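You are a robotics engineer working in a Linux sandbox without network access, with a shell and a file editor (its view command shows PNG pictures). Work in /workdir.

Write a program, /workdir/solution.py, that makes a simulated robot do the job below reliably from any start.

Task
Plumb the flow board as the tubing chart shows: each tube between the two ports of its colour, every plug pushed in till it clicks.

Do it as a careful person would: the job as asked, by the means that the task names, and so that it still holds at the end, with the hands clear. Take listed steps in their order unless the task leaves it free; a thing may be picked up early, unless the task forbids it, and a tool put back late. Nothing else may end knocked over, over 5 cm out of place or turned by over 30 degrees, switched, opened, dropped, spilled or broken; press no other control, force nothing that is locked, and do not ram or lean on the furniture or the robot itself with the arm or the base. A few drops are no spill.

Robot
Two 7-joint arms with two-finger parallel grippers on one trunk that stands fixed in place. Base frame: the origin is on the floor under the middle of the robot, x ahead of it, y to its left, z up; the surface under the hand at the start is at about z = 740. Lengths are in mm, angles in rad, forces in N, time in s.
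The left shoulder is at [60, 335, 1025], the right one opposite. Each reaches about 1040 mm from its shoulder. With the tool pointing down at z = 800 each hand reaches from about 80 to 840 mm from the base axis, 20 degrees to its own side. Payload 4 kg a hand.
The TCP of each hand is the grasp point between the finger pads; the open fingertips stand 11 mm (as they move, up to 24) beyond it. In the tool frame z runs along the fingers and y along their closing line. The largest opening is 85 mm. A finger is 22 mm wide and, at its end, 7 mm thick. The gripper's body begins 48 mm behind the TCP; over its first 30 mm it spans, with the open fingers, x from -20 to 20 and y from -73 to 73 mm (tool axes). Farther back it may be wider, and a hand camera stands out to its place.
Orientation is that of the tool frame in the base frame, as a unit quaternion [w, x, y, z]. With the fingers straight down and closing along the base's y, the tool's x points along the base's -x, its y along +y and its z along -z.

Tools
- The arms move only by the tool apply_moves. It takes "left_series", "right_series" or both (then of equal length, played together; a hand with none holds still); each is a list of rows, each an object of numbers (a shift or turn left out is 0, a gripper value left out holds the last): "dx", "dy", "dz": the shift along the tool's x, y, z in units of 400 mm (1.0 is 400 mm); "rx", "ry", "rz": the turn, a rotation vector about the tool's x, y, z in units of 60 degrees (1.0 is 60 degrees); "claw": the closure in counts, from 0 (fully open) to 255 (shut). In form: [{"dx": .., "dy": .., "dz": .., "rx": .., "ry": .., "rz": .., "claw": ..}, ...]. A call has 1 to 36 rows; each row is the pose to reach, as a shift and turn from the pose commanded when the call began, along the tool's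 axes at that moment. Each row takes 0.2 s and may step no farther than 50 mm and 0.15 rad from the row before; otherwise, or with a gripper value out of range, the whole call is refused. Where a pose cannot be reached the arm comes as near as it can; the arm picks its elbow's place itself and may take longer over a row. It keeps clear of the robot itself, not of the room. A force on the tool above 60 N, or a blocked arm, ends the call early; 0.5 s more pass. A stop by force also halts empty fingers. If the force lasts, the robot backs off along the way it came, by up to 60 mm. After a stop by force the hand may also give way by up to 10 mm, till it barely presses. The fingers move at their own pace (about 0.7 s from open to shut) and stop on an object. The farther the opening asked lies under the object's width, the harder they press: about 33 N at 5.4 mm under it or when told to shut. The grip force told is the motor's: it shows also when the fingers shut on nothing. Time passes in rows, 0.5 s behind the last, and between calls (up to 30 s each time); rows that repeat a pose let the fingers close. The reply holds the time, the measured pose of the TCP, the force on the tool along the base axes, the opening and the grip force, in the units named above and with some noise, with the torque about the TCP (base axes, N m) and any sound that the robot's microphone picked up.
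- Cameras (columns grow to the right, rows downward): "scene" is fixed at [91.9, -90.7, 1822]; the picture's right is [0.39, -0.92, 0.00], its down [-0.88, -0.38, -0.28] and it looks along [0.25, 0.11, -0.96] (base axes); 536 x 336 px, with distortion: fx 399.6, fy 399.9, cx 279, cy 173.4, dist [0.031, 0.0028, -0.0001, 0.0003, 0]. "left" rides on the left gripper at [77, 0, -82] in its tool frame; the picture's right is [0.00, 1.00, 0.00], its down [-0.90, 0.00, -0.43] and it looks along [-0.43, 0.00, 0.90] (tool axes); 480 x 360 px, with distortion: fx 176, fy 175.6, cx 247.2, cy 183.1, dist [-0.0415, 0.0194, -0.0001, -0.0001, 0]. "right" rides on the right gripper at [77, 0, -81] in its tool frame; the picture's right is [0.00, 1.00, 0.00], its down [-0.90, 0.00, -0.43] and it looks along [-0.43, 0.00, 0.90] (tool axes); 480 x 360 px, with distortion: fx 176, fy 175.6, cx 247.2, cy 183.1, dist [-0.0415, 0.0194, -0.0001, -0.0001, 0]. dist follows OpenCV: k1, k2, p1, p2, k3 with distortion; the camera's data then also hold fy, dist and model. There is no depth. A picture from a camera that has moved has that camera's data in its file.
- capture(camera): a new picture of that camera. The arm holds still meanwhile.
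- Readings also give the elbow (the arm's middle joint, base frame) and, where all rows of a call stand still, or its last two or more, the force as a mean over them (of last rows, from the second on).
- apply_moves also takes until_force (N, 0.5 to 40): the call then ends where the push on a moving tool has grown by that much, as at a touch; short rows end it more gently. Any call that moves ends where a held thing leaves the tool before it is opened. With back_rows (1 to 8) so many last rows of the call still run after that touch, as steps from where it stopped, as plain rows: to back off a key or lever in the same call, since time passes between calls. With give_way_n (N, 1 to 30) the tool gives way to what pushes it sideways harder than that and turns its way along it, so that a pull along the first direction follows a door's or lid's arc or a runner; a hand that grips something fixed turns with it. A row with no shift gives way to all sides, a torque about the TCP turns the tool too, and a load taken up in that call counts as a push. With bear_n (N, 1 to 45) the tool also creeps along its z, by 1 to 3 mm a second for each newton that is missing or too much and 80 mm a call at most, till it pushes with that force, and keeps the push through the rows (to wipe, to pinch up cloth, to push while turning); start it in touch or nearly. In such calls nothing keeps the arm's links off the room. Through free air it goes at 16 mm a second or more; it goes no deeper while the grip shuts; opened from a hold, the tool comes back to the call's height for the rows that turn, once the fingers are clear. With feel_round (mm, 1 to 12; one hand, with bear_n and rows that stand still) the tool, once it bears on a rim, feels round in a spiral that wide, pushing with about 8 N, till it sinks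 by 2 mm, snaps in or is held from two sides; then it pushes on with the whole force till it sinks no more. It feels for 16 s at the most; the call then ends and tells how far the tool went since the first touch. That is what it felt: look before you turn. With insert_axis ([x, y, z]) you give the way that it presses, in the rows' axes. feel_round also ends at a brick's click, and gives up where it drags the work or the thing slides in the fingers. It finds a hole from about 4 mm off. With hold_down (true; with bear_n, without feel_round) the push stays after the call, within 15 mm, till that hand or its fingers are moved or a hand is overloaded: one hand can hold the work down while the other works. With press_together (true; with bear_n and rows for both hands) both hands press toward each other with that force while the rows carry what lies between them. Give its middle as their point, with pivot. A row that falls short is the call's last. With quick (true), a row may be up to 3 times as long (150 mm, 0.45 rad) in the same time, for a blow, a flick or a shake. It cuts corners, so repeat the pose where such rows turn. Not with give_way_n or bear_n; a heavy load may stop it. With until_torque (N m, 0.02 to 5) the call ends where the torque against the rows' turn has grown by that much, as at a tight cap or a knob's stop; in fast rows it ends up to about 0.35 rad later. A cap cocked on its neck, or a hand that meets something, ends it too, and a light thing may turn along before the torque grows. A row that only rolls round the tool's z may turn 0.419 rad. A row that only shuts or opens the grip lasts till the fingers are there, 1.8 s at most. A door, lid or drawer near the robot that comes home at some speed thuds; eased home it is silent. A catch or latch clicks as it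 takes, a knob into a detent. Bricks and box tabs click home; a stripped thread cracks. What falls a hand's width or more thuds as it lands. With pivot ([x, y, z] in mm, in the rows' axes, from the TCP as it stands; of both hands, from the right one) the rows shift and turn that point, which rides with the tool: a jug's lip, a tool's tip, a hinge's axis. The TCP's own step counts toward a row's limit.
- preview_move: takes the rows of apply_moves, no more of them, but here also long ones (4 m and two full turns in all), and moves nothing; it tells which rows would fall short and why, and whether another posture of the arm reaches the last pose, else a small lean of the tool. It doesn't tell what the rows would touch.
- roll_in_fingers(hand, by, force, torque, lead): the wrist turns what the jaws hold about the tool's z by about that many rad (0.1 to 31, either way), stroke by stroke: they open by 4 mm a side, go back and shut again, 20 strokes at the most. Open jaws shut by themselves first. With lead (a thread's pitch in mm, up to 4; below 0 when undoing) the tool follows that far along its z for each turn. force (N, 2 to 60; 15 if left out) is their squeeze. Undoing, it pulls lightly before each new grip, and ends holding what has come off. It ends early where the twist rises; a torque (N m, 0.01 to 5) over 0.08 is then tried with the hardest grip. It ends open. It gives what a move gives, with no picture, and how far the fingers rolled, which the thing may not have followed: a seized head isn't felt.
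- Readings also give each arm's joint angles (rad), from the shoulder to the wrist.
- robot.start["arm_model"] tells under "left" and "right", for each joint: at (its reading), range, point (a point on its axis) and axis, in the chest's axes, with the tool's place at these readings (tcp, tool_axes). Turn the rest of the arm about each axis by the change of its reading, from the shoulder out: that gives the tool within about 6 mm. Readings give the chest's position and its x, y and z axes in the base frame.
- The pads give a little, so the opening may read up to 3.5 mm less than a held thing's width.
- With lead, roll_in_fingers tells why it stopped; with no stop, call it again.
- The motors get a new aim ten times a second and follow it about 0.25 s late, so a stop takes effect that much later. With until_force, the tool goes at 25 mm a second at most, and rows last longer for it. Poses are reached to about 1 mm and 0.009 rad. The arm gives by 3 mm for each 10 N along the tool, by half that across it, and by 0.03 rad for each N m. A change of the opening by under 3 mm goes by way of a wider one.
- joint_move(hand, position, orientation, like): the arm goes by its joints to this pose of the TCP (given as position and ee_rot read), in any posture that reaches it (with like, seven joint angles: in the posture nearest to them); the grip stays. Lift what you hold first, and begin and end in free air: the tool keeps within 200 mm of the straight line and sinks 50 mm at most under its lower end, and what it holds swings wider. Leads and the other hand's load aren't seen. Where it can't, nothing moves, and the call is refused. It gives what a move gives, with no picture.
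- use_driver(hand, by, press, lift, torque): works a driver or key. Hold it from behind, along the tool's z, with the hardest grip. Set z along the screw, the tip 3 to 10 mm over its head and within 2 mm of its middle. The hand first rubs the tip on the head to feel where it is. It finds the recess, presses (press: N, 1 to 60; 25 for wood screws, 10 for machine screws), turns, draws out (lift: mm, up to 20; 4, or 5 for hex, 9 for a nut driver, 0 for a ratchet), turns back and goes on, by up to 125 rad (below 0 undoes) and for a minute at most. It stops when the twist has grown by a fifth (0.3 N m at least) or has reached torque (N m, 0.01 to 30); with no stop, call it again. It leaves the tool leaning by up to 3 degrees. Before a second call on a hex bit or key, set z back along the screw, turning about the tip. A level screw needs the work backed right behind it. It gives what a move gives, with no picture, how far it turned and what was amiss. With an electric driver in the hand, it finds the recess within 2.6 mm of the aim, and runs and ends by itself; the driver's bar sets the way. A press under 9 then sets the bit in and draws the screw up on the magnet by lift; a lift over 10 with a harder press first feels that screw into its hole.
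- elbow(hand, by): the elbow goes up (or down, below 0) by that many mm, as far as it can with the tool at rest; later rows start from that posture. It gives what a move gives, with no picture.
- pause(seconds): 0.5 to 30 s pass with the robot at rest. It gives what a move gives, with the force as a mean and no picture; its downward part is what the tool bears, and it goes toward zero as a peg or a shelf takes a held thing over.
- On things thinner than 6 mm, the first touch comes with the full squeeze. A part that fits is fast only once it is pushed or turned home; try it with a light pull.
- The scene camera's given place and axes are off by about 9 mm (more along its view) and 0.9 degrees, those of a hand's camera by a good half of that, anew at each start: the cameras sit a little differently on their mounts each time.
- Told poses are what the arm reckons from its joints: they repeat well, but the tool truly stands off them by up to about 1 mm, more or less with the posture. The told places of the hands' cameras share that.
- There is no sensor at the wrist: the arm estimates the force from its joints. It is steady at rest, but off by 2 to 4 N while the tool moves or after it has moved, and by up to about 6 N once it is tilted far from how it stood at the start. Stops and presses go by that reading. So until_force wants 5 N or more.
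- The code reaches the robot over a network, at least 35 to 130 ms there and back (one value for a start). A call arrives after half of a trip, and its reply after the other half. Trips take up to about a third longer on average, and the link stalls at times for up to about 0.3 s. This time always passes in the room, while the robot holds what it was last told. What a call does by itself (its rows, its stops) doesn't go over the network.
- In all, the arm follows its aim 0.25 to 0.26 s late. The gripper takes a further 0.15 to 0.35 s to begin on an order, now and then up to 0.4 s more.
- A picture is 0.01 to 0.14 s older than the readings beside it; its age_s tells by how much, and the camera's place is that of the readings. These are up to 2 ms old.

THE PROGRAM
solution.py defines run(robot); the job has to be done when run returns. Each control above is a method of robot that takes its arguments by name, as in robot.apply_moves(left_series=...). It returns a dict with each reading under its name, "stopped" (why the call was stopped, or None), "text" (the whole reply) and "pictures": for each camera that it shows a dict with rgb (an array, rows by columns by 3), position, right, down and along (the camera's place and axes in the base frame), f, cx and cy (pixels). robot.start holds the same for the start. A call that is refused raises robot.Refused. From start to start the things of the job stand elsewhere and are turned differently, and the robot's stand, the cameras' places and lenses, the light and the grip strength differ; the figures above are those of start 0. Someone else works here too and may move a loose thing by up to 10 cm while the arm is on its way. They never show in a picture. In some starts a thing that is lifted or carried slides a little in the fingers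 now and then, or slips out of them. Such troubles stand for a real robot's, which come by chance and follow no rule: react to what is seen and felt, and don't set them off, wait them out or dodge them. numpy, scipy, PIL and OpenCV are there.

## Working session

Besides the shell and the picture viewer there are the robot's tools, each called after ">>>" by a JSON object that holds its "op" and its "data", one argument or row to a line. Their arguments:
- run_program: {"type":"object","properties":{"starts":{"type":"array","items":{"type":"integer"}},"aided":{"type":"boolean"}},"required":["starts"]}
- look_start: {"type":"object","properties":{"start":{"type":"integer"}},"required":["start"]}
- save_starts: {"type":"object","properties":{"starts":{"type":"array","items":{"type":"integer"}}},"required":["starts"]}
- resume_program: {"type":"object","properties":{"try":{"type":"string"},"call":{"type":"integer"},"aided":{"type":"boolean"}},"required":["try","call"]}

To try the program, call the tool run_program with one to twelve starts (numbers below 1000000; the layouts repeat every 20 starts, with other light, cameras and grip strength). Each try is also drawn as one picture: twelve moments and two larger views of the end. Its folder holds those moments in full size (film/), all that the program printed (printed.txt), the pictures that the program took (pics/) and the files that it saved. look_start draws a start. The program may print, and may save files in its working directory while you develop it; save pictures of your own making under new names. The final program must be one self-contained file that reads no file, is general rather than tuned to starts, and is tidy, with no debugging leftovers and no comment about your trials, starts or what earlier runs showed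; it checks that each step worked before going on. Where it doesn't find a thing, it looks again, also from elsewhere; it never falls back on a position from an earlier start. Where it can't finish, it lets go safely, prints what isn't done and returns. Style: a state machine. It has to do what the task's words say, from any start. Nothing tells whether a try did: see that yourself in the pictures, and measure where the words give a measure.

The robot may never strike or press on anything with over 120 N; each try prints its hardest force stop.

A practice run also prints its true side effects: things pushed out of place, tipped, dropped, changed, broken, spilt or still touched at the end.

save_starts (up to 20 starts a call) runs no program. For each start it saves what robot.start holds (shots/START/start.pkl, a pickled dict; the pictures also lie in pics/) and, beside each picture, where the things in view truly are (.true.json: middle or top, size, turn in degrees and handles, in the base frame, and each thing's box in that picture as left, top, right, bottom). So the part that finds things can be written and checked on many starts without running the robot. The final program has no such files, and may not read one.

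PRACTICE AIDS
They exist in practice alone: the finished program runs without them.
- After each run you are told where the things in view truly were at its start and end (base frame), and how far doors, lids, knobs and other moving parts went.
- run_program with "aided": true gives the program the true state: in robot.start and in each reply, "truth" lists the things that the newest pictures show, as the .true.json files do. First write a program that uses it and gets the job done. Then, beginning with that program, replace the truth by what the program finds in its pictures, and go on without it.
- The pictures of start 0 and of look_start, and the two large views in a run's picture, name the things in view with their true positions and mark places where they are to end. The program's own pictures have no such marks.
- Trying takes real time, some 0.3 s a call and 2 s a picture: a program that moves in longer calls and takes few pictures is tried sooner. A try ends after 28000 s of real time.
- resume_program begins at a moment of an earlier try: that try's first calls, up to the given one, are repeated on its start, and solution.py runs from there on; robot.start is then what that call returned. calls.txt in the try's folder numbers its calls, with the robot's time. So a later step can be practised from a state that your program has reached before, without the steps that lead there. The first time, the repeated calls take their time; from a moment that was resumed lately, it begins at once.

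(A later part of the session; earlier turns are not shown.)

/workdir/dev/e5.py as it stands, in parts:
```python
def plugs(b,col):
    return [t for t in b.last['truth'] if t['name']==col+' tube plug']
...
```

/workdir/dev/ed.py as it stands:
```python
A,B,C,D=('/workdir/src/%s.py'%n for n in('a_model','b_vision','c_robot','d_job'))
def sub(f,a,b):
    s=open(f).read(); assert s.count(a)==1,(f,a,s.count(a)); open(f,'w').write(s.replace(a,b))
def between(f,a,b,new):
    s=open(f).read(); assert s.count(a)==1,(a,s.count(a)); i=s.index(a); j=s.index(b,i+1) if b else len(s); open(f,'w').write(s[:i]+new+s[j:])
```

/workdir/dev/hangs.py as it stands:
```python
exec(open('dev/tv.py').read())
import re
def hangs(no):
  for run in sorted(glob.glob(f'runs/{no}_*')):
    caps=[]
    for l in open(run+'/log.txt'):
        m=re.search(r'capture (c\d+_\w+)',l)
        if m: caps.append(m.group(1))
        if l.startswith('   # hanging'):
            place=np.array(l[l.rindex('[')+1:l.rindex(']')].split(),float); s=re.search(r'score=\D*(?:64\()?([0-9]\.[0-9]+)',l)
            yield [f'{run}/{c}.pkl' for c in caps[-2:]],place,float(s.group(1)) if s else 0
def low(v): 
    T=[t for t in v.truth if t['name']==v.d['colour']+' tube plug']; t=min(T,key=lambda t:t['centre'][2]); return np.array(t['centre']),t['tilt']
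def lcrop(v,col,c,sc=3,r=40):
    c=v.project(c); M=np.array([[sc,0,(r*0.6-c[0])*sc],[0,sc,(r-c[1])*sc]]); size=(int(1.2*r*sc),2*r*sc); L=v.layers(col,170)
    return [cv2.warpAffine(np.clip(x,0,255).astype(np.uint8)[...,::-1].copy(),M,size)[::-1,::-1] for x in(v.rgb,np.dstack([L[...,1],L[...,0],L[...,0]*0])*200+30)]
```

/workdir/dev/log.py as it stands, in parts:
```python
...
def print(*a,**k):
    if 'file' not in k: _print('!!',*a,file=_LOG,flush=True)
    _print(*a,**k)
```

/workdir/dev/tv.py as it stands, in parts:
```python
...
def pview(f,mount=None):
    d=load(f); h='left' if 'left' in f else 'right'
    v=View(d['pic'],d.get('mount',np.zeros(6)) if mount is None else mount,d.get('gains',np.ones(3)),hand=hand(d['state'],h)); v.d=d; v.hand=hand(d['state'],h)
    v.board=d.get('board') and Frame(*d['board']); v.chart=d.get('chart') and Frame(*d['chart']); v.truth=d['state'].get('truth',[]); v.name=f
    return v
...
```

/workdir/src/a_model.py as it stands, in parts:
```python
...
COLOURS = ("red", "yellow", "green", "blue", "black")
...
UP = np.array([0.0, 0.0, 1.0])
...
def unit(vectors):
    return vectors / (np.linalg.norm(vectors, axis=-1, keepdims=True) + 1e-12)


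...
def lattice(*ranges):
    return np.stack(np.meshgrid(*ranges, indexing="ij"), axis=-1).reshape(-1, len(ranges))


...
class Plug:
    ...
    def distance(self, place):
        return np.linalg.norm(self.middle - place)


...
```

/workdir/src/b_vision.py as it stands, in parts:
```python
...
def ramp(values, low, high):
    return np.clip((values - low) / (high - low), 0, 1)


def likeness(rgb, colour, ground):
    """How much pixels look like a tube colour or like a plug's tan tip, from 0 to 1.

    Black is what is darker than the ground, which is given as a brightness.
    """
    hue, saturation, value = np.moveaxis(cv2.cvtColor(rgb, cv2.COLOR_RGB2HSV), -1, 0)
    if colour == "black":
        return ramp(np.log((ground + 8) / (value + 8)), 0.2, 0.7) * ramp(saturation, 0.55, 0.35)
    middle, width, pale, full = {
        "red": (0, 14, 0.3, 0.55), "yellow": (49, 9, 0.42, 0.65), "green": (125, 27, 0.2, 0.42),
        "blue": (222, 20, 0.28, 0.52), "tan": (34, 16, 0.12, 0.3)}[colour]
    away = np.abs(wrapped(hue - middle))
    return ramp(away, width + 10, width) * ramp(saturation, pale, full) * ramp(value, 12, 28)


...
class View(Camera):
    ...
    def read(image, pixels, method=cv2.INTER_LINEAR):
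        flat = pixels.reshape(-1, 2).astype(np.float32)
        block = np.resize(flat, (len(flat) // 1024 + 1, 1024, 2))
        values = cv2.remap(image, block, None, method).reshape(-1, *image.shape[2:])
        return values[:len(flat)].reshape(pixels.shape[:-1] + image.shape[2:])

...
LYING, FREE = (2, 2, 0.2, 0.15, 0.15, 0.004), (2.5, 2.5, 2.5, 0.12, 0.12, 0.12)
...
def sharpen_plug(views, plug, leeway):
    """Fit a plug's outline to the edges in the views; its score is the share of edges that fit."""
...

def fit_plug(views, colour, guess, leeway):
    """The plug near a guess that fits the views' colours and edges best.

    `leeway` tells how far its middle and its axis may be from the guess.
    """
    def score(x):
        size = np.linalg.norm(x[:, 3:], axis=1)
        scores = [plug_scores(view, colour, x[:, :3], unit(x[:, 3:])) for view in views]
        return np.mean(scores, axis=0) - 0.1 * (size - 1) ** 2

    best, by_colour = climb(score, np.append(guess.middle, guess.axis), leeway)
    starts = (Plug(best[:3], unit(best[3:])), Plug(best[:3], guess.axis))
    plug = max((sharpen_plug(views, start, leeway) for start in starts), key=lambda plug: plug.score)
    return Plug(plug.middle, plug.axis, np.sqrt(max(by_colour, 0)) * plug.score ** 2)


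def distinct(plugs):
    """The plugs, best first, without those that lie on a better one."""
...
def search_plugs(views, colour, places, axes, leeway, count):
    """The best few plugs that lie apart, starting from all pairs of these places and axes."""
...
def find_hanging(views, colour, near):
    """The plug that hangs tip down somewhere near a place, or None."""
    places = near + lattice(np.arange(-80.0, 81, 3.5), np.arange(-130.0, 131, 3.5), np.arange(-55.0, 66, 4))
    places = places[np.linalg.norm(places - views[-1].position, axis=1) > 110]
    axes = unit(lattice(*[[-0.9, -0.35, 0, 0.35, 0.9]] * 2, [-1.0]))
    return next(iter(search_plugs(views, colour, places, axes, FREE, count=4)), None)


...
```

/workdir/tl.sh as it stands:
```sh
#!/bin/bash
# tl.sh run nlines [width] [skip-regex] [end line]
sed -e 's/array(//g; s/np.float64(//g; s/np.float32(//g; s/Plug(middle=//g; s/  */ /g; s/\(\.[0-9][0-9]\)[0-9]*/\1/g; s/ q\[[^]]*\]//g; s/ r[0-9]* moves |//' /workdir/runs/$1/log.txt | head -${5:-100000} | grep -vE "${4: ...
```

View /workdir/v/a.png

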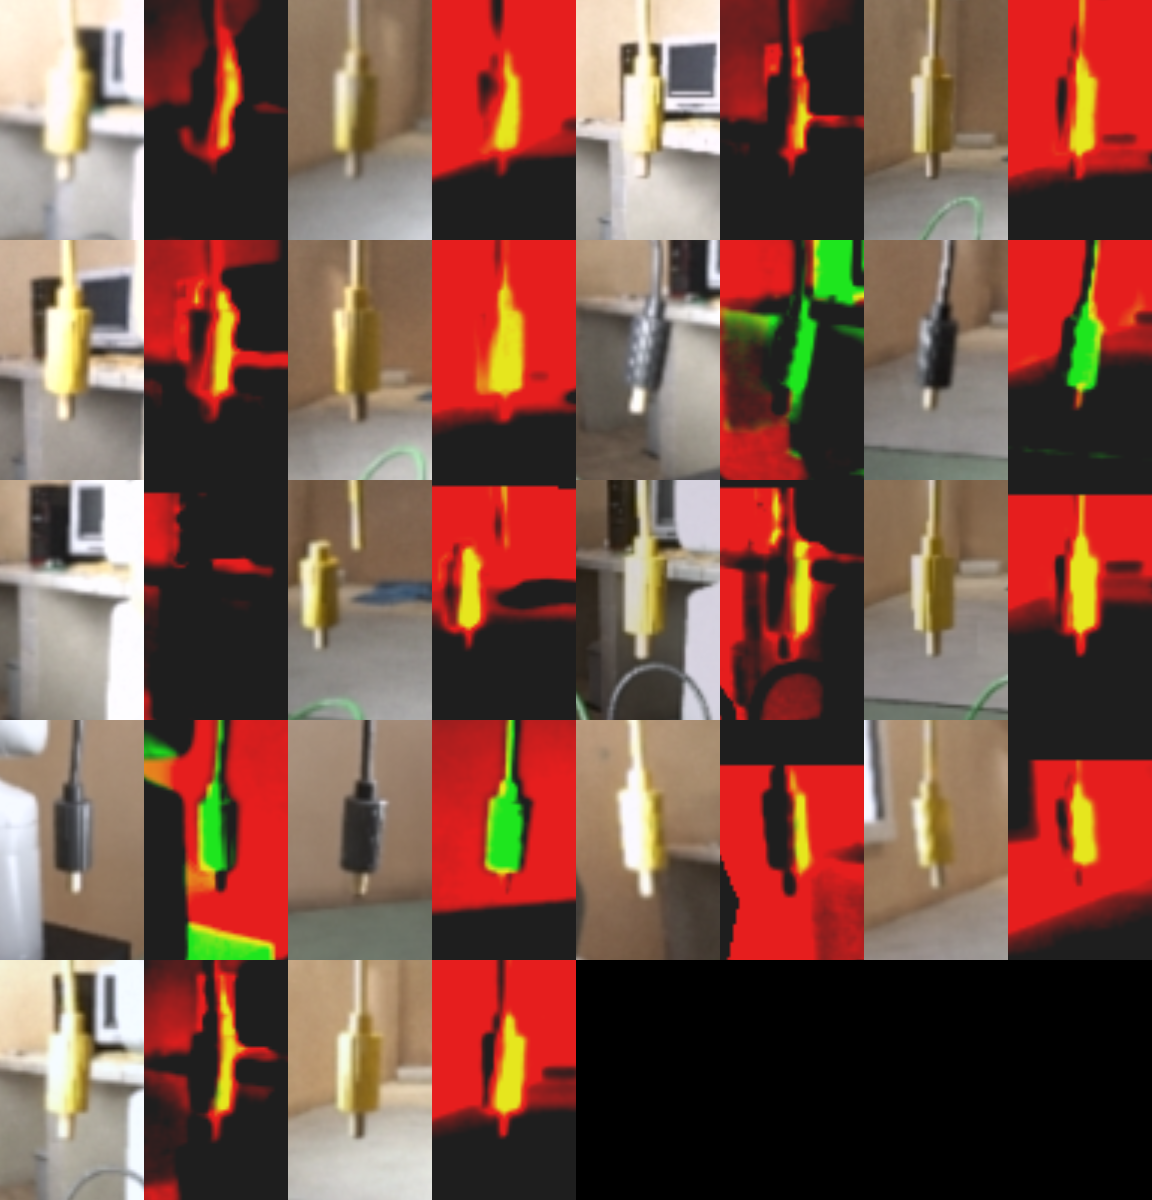

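```bash
cd /workdir && python - <<'E'
exec(open('dev/ed.py').read())
sub(B,'''    middle, width, pale, full = {
        "red": (0, 14, 0.3, 0.55), "yellow": (49, 9, 0.42, 0.65), "green": (125, 27, 0.2, 0.42),
''','''    if colour == "yellow":  # glare makes yellow paler, but also turns it away from tan
        saturation = saturation + 0.3 * ramp(hue, 42, 50)
    middle, width, pale, full = {
        "red": (0, 14, 0.3, 0.55), "yellow": (51, 11, 0.42, 0.62), "green": (125, 27, 0.2, 0.42),
''')
sub(B,'''    starts = (Plug(best[:3], unit(best[3:])), Plug(best[:3], guess.axis))
    plug = max((sharpen_plug(views, start, leeway) for start in starts), key=lambda plug: plug.score)
''','''    starts = [Plug(best[:3], unit(best[3:])), Plug(best[:3], guess.axis), guess]
    if usual_axis is not None:
        starts += [Plug(best[:3] + shift, usual_axis) for shift in lattice([-3, 0, 3], [-3, 0, 3], [0])]
    plug = max((sharpen_plug(views, start, leeway) for start in starts), key=lambda plug: plug.score)
''')
sub(B,'def fit_plug(views, colour, guess, leeway):','def fit_plug(views, colour, guess, leeway, usual_axis=None):')
sub(B,'''    `leeway` tells how far its middle and its axis may be from the guess.
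''','''    `leeway` tells how far its middle and its axis may be from the guess. As glare can hide
    the colour of one side, the edges are also tried all round with the `usual_axis`.
''')
sub(B,'''    return next(iter(search_plugs(views, colour, places, axes, FREE, count=4)), None)''','''    plugs = search_plugs(views, colour, places, axes, FREE, count=4)
    plugs += [fit_plug(views, colour, plug, FREE, -UP) for plug in plugs[:2]]
    return next(iter(distinct(plugs)), None)''')
E
cat > dev/evhang.py <<'E'
exec(open('dev/hangs.py').read())
from multiprocessing import Pool
def one(a):
    fs,place,s=a; vs=[pview(f) for f in fs]; col=vs[0].d['colour']
    try: t,tilt=low(vs[1])
    except ValueError: return None
    t0=time.time(); p=find_hanging(vs,col,place) or Plug(place,-UP); return fs[1][5:-4],col,s,p.score,p.distance(t),np.degrees(np.arccos(-p.axis[2]))-tilt,t-place,time.time()-t0
cv2.setNumThreads(1)
R=[r for r in Pool(2).map(one,[h for no in sys.argv[1:] for h in hangs(no)]) if r]
for c in COLOURS:
    x=np.array([r[2:6] for r in R if r[1]==c]); print(c,len(x),'old',np.percentile(x[:,0],[10,50]),'new',np.percentile(x[:,1],[10,50]),'err',np.median(np.abs(x[:,2:]),axis=0))
print('time',np.mean([r[7] for r in R]))
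for r in R:
    if r[3]<0.45 or r[4]>3 or abs(r[5])>5: print(r[0],r[1],'%.2f -> %.2f err %.1f tilt %.0f'%r[2:6],r[6].round())
E
OMP_NUM_THREADS=1 python dev/evhang.py 020 021; ./tl.sh 021_start4 2000 130 | grep -E -A22 "^27[0-9] " | head -24 | sed 's/ F\[[^]]*\]//g'
```

```text
red 11 old [0.69 0.82] new [0.71 0.84] err [1.13 0.28]
yellow 82 old [0.   0.14] new [0.13 0.57] err [1.59 1.26]
green 23 old [0.65 0.8 ] new [0.69 0.85] err [1.15 0.84]
blue 22 old [0.67 0.73] new [0.69 0.79] err [1.39 0.99]
black 35 old [0.32 0.7 ] new [0.49 0.76] err [1.22 0.86]
time 1.5016059586078445
020_start14/c135_left green 0.23 -> 0.24 err 5.5 tilt -12 [-24.  -7.  13.]
021_start0/c216_left yellow 0.55 -> 0.69 err 4.1 tilt -1 [-3.  2. 17.]
021_start14/c225_left yellow 0.12 -> 0.41 err 1.3 tilt -1 [-0. -3.  1.]
021_start14/c248_left yellow 0.09 -> 0.30 err 3.2 tilt -0 [ 9.  4. 21.]
021_start14/c286_left yellow 0.09 -> 0.18 err 13.8 tilt -13 [ 3. 10. 37.]
021_start14/c298_left yellow 0.11 -> 0.11 err 6.1 tilt 13 [ 3. 10. 37.]
021_start14/c309_left yellow 0.20 -> 0.20 err 6.6 tilt -2 [ 4.  9. 36.]
021_start14/c315_left yellow 0.11 -> 0.31 err 3.8 tilt -6 [-1. -1. -4.]
021_start14/c321_left yellow 0.21 -> 0.33 err 3.0 tilt -17 [-1. -1. -4.]
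021_start14/c353_left yellow 0.07 -> 0.21 err 1.6 tilt -4 [ -8. -58.  50.]
021_start14/c359_left yellow 0.10 -> 0.23 err 14.3 tilt 31 [ -8. -57.  49.]
021_start14/c365_left yellow 0.10 -> 0.39 err 1.1 tilt 6 [ -8. -57.  49.]
021_start14/c376_left yellow 0.12 -> 0.33 err 1.5 tilt 1 [ -8. -56.  48.]
021_start14/c382_left yellow 0.08 -> 0.23 err 5.0 tilt 45 [ -8. -56.  48.]
021_start14/c388_left yellow 0.21 -> 0.33 err 1.2 tilt -5 [ -8. -56.  48.]
021_start14/c419_left yellow 0.00 -> 0.00 err 52.9 tilt -50 [-17.   3.  50.]
021_start14/c425_left yellow 0.00 -> 0.00 err 52.9 tilt -50 [-17.   3.  50.]
021_start14/c431_left yellow 0.00 -> 0.00 err 52.9 tilt -50 [-17.   3.  50.]
021_start4/c087_left black 0.39 -> 0.42 err 2.3 tilt -2 [12. -4.  5.]
021_start4/c093_left black 0.16 -> 0.44 err 1.3 tilt 0 [ 1. -2. -0.]
021_start4/c099_left black 0.22 -> 0.29 err 62.9 tilt 14 [-57.  85.  29.]
021_start4/c110_left black 0.13 -> 0.19 err 49.7 tilt 3 [ 3. -4.  2.]
021_start4/c287_left yellow 0.00 -> 0.13 err 47.2 tilt 34 [-29. -22.  12.]
021_start6/c250_right yellow 0.09 -> 0.38 err 1.8 tilt 1 [-0.  2. 35.]
021_start6/c256_right yellow 0.07 -> 0.15 err 12.6 tilt 17 [-0.  2. 35.]
021_start6/c262_right yellow 0.21 -> 0.23 err 9.7 tilt -7 [-0.  2. 35.]
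021_start6/c273_right yellow 0.06 -> 0.11 err 8.2 tilt -5 [-0.  2. 35.]
021_start6/c279_right yellow 0.06 -> 0.13 err 9.6 tilt -5 [-0.  2. 35.]
021_start6/c285_right yellow 0.12 -> 0.17 err 4.0 tilt -7 [-0.  2. 35.]
021_start6/c320_right yellow 0.04 -> 0.15 err 11.9 tilt 11 [11.  0. 37.]
021_start6/c326_right yellow 0.14 -> 0.36 err 1.0 tilt 1 [11.  0. 37.]
021_start6/c332_right yellow 0.09 -> 0.42 err 1.1 tilt 1 [11.  0. 37.]
021_start6/c343_right yellow 0.03 -> 0.09 err 12.2 tilt -7 [11.  0. 37.]
021_start6/c349_right yellow 0.00 -> 0.08 err 10.7 tilt 3 [11.  0. 37.]
021_start6/c355_right yellow 0.34 -> 0.44 err 0.8 tilt 0 [11. -1. 36.]
021_start6/c387_right yellow 0.18 -> 0.23 err 9.8 tilt 10 [26.  7. 32.]
021_start6/c393_right yellow 0.00 -> 0.18 err 11.7 tilt -36 [ 4.  9. -1.]
021_start6/c415_right yellow 0.08 -> 0.21 err 5.1 tilt -35 [ 4.  9. -1.]
021_start6/c453_right yellow 0.11 -> 0.13 err 10.6 tilt 23 [29. 16. 46.]
021_start6/c459_right yellow 0.02 -> 0.14 err 11.0 tilt 45 [29. 16. 46.]
021_start6/c465_right yellow 0.06 -> 0.13 err 12.4 tilt 27 [29. 16. 46.]
270 t432.4 R [529.1, -366.9, 818.9] h-99 r0 l-48 w60.4 g0 
 # fit [ 525.85, -387.7 , 745.67]), axis=[-0.17, -0.99, 0.01]), score=0.74)) (1, -48) 0
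 # propped [ 525.79, -387.81, 745.2 ]), axis=[-0.17, -0.98, -0.04]), score=0.79))
272 t434.6 R [528.5, -371.3, 795.4] h-100 r-0 l-48 w23.2 g0 
273 t436.4 R [528.6, -370.3, 764.8] h-99 r0 l-48 w23.2 g0 {'until_force': 10} 
274 t437.8 R [528.7, -370.3, 764.7] h-99 r0 l-48 w13.6 g23 
 # held [-1.27, -0. , 24.86]), axis=[0.68, 0. , 0.74]), score=0.0) True
275 t442.0 R [535.9, -338.9, 1087.6] h-100 r-0 l-0 w14.0 g23 
 # 176.0
== CATCH yellow after call 276
277 t447.2 R [407.2, -100.3, 1261.6] h-90 r-0 l16 w14.0 g23 
278 t450.8 L [454.5, 15.4, 993.7] h55 r0 l40 w85.2 g0 
286 t459.1 L [387.4, 26.7, 992.7] h105 r0 l40 w85.2 g0 
 # hanging None [408.4 -50. 975. ]
288 t462.8 L [469.7, 1.5, 993.5] h40 r-0 l40 w85.2 g0 
300 t477.6 L [411.0, 29.8, 993.2] h88 r0 l40 w85.2 g0 
 # hanging [404.52, -44.81, 983.99]), axis=[-0.05, -0.85, -0.53]), score=0.17)) [408.4 -50. 975. ]
302 t480.2 L [432.2, 29.7, 1002.8] h70 r-0 l40 w85.2 g0 
306 t484.0 L [370.7, 27.8, 1001.8] h115 r-0 l40 w85.2 g0 
 # hanging [406.59, -48.2 , 985.89]), axis=[ 0.24, -0.73, -0.64]), score=0.10)) [404.52 -44.81 983.99]
!! catch (yellow): the hanging plug isn't to be seen
== RECOVER yellow after call 307
308 t485.2 L [370.9, 27.9, 1001.5] h115 r-0 l40 w85.2 g0 
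309 t487.4 L [343.7, 126.6, 1158.0] h115 r-0 l40 w85.2 g0 
```

```bash
cd /workdir && wc -l src/*.py && cat src/a_model.py src/c_robot.py
```

```text
  200 src/a_model.py
  409 src/b_vision.py
  176 src/c_robot.py
  534 src/d_job.py
 1319 total
"""Plumb the flow board as its tubing chart shows.

The program finds the board, calibrates both hand cameras on its ports and reads the chart.
For each tube, one hand lifts a plug so that the other plug hangs tip down, where the second
hand takes it. The hands change places, and the first takes its plug anew in the same way.
Then both plugs are pushed into their ports. Lengths are in mm, angles in degrees.
"""
import contextlib
import itertools
import re
from collections import Counter
from dataclasses import dataclass
from enum import Enum, auto

import cv2
import numpy as np
from scipy.ndimage import maximum_filter
from scipy.optimize import least_squares
from scipy.spatial.transform import Rotation

# ---------------------------------------------------------------- the things of the job

TABLE_Z = 740.0
COLOURS = ("red", "yellow", "green", "blue", "black")

# Board frame: u to the right along the long side, v away from the robot, z up from the table.
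PLATE_HALF = (175.0, 98.0)
PLATE_TOP = 17.0
PORT_TOP = 45.0
PORTS = {
    "pump": (-140, 30), "injector 1": (-77, -33), "injector 2": (-77, 13),
    "injector 3": (-31, 13), "injector 4": (-31, -33), "column in": (20, 60),
    "column out": (145, 60), "cell in": (85, -15), "cell out": (130, -15), "waste": (40, -68),
}
RINGED_PORTS = [name for name in PORTS if not name.startswith("column")]
RING_RADIUS, HOLE_RADIUS = 9.0, 3.0
# Middle, half size, corner radius, height, colour on the board, colour on the chart.
BLOCKS = [
    ((-140, 45), (22.5, 42.5), 0, 45, (55, 115, 120), (95, 155, 145)),
    ((-54, -10), (50, 50), 50, 45, (75, 75, 85), (150, 150, 150)),
    ((82, 60), (48, 7), 0, 39, (125, 85, 170), (130, 130, 130)),
    ((20, 60), (15, 15), 0, 45, (225, 195, 150), (170, 140, 95)),
    ((145, 60), (15, 15), 0, 45, (225, 195, 150), (170, 140, 95)),
    ((108, -22), (41, 25), 0, 45, (95, 98, 112), (140, 140, 145)),
    ((40, -68), (18, 18), 0, 45, (230, 125, 45), (195, 125, 65)),
]
PLATE_RGB, PAPER_RGB = (165, 162, 162), (190, 182, 165)

# The chart is a leaning sheet with an enlarged drawing of the board.
CHART_HALF_WIDTH, CHART_LENGTH, CHART_DEPTH, CHART_LEAN = 210.0, 300.0, 195.0, 62.0
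CHART_SCALE, CHART_MIDDLE = 1.1, 167.0

# Parts of a plug: from and to along its axis (0 is its middle, the tip is ahead), and radius.
NECK, BODY, TIP = (-20.0, -14.0, 3.5), (-14.0, 10.0, 7.0), (10.0, 20.0, 2.5)
TUBE_RADIUS = 1.6

UP = np.array([0.0, 0.0, 1.0])
AHEAD = np.array([1.0, 0.0, 0.0])
LEFT = np.array([0.0, 1.0, 0.0])
FINGERS_DOWN = np.diag([1.0, -1.0, -1.0])


# ---------------------------------------------------------------- geometry

def unit(vectors):
    return vectors / (np.linalg.norm(vectors, axis=-1, keepdims=True) + 1e-12)


def level(heading):
    """The level unit vector with this heading."""
    angle = np.radians(heading)
    return np.stack([np.cos(angle), np.sin(angle), 0 * angle], axis=-1)


def heading_of(vector):
    return np.degrees(np.arctan2(vector[1], vector[0]))


def wrapped(angle):
    return (angle + 180) % 360 - 180


def turn(axis, angle):
    return Rotation.from_rotvec(np.radians(angle) * axis).as_matrix()


def tool_axes(heading, roll=0.0, lean=0.0):
    """Fingers down, the camera on the side of `heading`; the wrist leans to that side and rolls across."""
    return turn(UP, heading) @ turn(AHEAD, roll) @ turn(LEFT, lean) @ FINGERS_DOWN


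def lattice(*ranges):
    return np.stack(np.meshgrid(*ranges, indexing="ij"), axis=-1).reshape(-1, len(ranges))


def climb(score, start, spread, rounds=10, count=300):
    """Maximise a vectorised score near `start` by the cross-entropy method."""
    random = np.random.default_rng(0)
    best = middle = np.array(start, float)
    spread = np.array(spread, float)
    for _ in range(rounds):
        tries = np.vstack([best, middle + spread * random.standard_normal((count, len(best)))])
        scores = score(tries)
        elite = tries[np.argsort(-scores)[:count // 12]]
        best, middle = elite[0], elite.mean(axis=0)
        spread = 0.3 * spread + 0.7 * elite.std(axis=0)
    return best, scores.max()


class Frame:
    """The place of a thing that stands on the table."""

    def __init__(self, x, y, z, yaw):
        self.origin = np.array([x, y, z], float)
        self.yaw = yaw
        self.axes = turn(UP, yaw)

    def to_base(self, points):
        return self.origin + np.asarray(points, float) @ self.axes.T

    def to_local(self, points):
        return (points - self.origin) @ self.axes


@dataclass
class Plug:
    middle: np.ndarray
    axis: np.ndarray
    score: float = 0.0

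    @property
    def tip(self):
        return self.middle + TIP[1] * self.axis

    def distance(self, place):
        return np.linalg.norm(self.middle - place)


def port_place(board, name):
    return board.to_base([*PORTS[name], PORT_TOP])


def seated_plug(board, name):
    return Plug(port_place(board, name) + BODY[1] * UP, -UP)


def outline_gap(points, middle, half, radius=0.0):
    """Distance of points from a rounded rectangle, negative inside."""
    over = np.abs(points[..., :2] - middle) - half + radius
    return np.linalg.norm(np.maximum(over, 0), axis=-1) + np.minimum(over.max(axis=-1), 0) - radius


def board_height(local, margin=0.0, plugged=()):
    """Height of the board, with plugs in these ports, over the table at points of its own frame."""
    height = PLATE_TOP * (outline_gap(local, (0, 0), PLATE_HALF) < margin)
    for middle, half, radius, top, _, _ in BLOCKS:
        height = np.maximum(height, top * (outline_gap(local, middle, half, radius) < margin))
    for name in plugged:
        on_plug = outline_gap(local, PORTS[name], BODY[2], BODY[2]) < margin
        height = np.maximum(height, (PORT_TOP + BODY[1] - NECK[0]) * on_plug)
    return height


def chart_height(local, margin):
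    """Height of the chart over the table at points of its frame, whose origin is at its foot."""
    lean = np.radians(CHART_LEAN)
    rise = np.clip((local[..., 1] + margin) * np.tan(lean), 0, CHART_LENGTH * np.sin(lean) + margin)
    half = (CHART_HALF_WIDTH, CHART_DEPTH / 2)
    return rise * (outline_gap(local, (0, CHART_DEPTH / 2), half) < margin)


def on_chart(uv):
    """Where points of the board are drawn, in the chart's frame."""
    lean = np.radians(CHART_LEAN)
    rise = CHART_MIDDLE + CHART_SCALE * uv[..., 1]
    return np.stack([CHART_SCALE * uv[..., 0], rise * np.cos(lean), rise * np.sin(lean)], axis=-1)


def finger_end(width):
    """How far the fingertips stand beyond the TCP at this opening."""
    return np.interp(width, (0, 14, 35, 60, 85), (24.2, 24.0, 23.0, 18.8, 11.0))


def finger_boxes(width):
    """Boxes around both fingers and their links, as (low, high) for tool x, y and z."""
    end, half = finger_end(width), width / 2
    boxes = [((-11, 11), (half - 0.5, half + 10), (end - 38, end)),
             ((-14, 14), (half + 2, half + 26), (end - 56, end - 36)),
             ((-14, 14), (half + 8, min(half + 44, 73)), (end - 64, end - 44)),
             ((-20, 20), (0, 73), (-80, -46))]
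    return boxes + [(x, (-y[1], -y[0]), z) for x, y, z in boxes]


def hand_points(width):
    """Points all over the hand, its camera and its wrist, in the tool frame."""
    bulk = [((-50, 45), (-45, 45), (-360, -80)), ((45, 98), (-25, 25), (-125, -78)),
            ((45, 85), (-50, 50), (-200, -140))]
    return np.vstack([lattice(*(np.linspace(*span, 5) for span in box))
                      for box in finger_boxes(width) + bulk])



# ---------------------------------------------------------------- the robot

OPEN, SHUT = 85.0, 0.0
PAD_CORNER = np.array([11.0, 0.0, 24.0])
ROW_SHIFT, ROW_TURN, ROWS_PER_CALL = 42.0, 7.5, 22
SWING_ROWS = 5  # a hanging tube's period; moves that are smoothed over it don't set it swinging
SHOULDER = np.array([60.0, 335.0, 1025.0])
WRIST, WRIST_REACH = 310.0, (290.0, 640.0)
ELBOW_UP = [0.0, 0.3, 0.0, 1.5, 0.0, 1.35, 0.0]


class Setback(Exception):
    """A step didn't work out."""


def pose(place, heading, lean=0.0, point=(0, 0, 0), roll=0.0):
    """The pose (TCP, heading, roll, lean) that brings a point of the tool frame to `place`."""
    return np.array([*(place - tool_axes(heading, roll, lean) @ point), heading, roll, lean])


def shifted(goal, shift):
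    return goal + np.append(shift, (0, 0, 0))


class Hand:
    """One arm's readings, its camera's calibration and what it holds."""

    def __init__(self, name, side):
        self.name, self.side = name, side
        self.heading = 0.0
        self.mount, self.gains = np.zeros(6), np.ones(3)
        self.board = None  # the board's frame as this arm reckons it
        self.plug = None  # the held plug, in the tool frame
        self.ready = False  # whether that plug is held so that it can be pushed in

    def read(self, reply):
        if f"{self.name}_position" not in reply:
            return
        self.position, self.force = (np.array(reply[f"{self.name}_{key}"]) for key in ("position", "force"))
        self.axes = Rotation.from_quat(np.roll(reply[f"{self.name}_ee_rot"], -1)).as_matrix()
        self.width, self.joints = reply[f"{self.name}_width"], reply[f"{self.name}_joint angles"]
        heading, self.roll, self.lean = Rotation.from_matrix(self.axes @ FINGERS_DOWN).as_euler("ZXY", True)
        self.heading += wrapped(heading - self.heading)
        self.ready = self.ready and self.on_plug
        if not (self.on_plug or self.on_tube):
            self.plug = None

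    @property
    def pose(self):
        return pose(self.position, self.heading, self.lean, roll=self.roll)

    @property
    def on_plug(self):
        return -3.5 < self.width - 2 * BODY[2] < 1.5

    @property
    def on_tube(self):
        return 1 < self.width <= 2 * BODY[2] - 3.5

    @property
    def tip(self):
        return self.position + self.axes @ self.plug.tip

    @property
    def slant(self):
        """The lean at which the held plug points straight down."""
        return np.degrees(np.arctan2(self.plug.axis[0], self.plug.axis[2]))

    def hold(self, plug):
        """Note that the hand has this plug; the pads centre it and turn it into their plane."""
        flat = np.array([1, 0, 1])
        self.plug = Plug((plug.middle - self.position) @ self.axes * flat, unit(plug.axis @ self.axes * flat))
        pads_end = (PAD_CORNER - self.plug.middle) @ self.plug.axis
        self.ready = self.on_plug and 15 < self.slant < 55 and 2 < pads_end < BODY[1]

    def eased(self, goal):
        """A pose, shifted so that the wrist is neither too near the shoulder nor too far from it."""
        wrist = goal[:3] - WRIST * tool_axes(*goal[3:])[:, 2] - SHOULDER * (1, self.side, 1)
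        out = np.linalg.norm(wrist[:2])
        limits = np.sqrt(np.maximum(np.square(WRIST_REACH) - wrist[2] ** 2, 0))
        return shifted(goal, (np.clip(out, *limits) - out) * level(heading_of(wrist)))

    def row(self, goal, width):
        """The row of apply_moves that leads from here to a pose."""
        shift = (goal[:3] - self.position) @ self.axes / 400
        twist = Rotation.from_matrix(self.axes.T @ tool_axes(*goal[3:])).as_rotvec(degrees=True) / 60
        row = dict(zip(("dx", "dy", "dz", "rx", "ry", "rz"), map(float, (*shift, *twist))))
        return row if width is None else {**row, "claw": claw(width)}


def claw(width):
    return round(255 * max(1 - width / OPEN, 0))


class Rig:
    """The robot's controls, in poses of the base frame."""

    def __init__(self, robot):
        self.robot = robot
        self.hands = (Hand("left", 1), Hand("right", -1))
        self.heard = Counter()
        for hand in self.hands:
            hand.read(robot.start)

    def other(self, hand):
        return self.hands[hand is self.hands[0]]

    def call(self, control, **arguments):
        try:
            reply = getattr(self.robot, control)(**arguments)
        except self.robot.Refused as refusal:
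            raise Setback(f"{control} was refused: {refusal}") from refusal
        self.heard.update(re.findall(r"\w+", str(reply.get("heard"))))
        for hand in self.hands:
            hand.read(reply)
        return reply

    def capture(self, camera):
        return self.call("capture", camera=camera)["pictures"][camera]

    def look(self, hand):
        return View(self.capture(hand.name), hand.mount, hand.gains, (hand.position, hand.axes, hand.width))

    def move(self, *legs, widths=None, step=ROW_SHIFT, hold=0, touching=False, **options):
        """Go through the legs, each {hand: pose}; unless `touching`, the hands have to arrive."""
        rows = [{hand: hand.pose for leg in legs for hand in leg}]
        holders = {hand: hand.width for hand in rows[0] if hand.plug}
        for leg in legs:
            start = rows[-1]
            ways = {hand: leg.get(hand, start[hand]) - start[hand] for hand in start}
            count = 1 + int(max(max(np.linalg.norm(way[:3]) / step, np.linalg.norm(way[3:]) / ROW_TURN)
                                for way in ways.values()))
            rows += [{hand: start[hand] + ways[hand] * (k + 1) / count for hand in start} for k in range(count)]
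        if holders and not touching:
            padded = rows[:1] * (SWING_ROWS - 1) + rows + rows[-1:] * (SWING_ROWS - 1)
            rows = [{hand: np.mean([row[hand] for row in padded[k:k + SWING_ROWS]], axis=0) for hand in rows[0]}
                    for k in range(len(rows) + SWING_ROWS - 1)]
        rows = rows[1:] + rows[-1:] * hold
        for first in range(0, len(rows), ROWS_PER_CALL):
            part = rows[first:first + ROWS_PER_CALL]
            series = {f"{hand.name}_series": [hand.row(row[hand], (widths or {}).get(hand)) for row in part]
                      for hand in part[0]}
            reply = self.call("apply_moves", **series, **options)
            for hand, goal in part[-1].items():
                if hand in holders and (not hand.plug or hand.width < holders[hand] - 3):
                    raise Setback(f"the plug slipped from the {hand.name} hand")
                if not touching and (reply["stopped"] or np.abs(hand.pose - goal).max() > 8):
                    raise Setback(f"the {hand.name} hand didn't arrive: {reply['stopped'] or 'out of reach'}")

    def nudge(self, hand, shift, **options):
        """Shift the hand's aim, whether or not the hand can follow."""
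        self.move({hand: shifted(hand.pose, shift)}, touching=True, **options)

    def grip(self, hand, width):
        self.call("apply_moves", **{f"{hand.name}_series": [{"claw": claw(width)}]})

    def take(self, hand, plug, by_tube=False):
        self.grip(hand, SHUT)
        if not (hand.on_plug or by_tube and hand.on_tube):
            raise Setback(f"the {hand.name} hand shut to {hand.width} mm, not on a plug")
        hand.hold(plug)

    def reaches(self, hand, *goals):
        """Whether the arm can go through these poses."""
        way = np.vstack([np.linspace(a, b, 5)[1:] for a, b in itertools.pairwise((hand.pose, *goals))])
        series = {f"{hand.name}_series": [hand.row(row, None) for row in way]}
        return "fall short" not in self.call("preview_move", **series)["text"]

    def straighten(self, hand, place):
        """Bring the hand to a place by its joints, so that the elbow is up and the wrist unwound."""
        quaternion = np.roll(Rotation.from_matrix(tool_axes(0)).as_quat(), 1)
        self.call("joint_move", hand=hand.name, position=place.tolist(),
                  orientation=quaternion.tolist(), like=ELBOW_UP)
        hand.heading = wrapped(hand.heading)
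```

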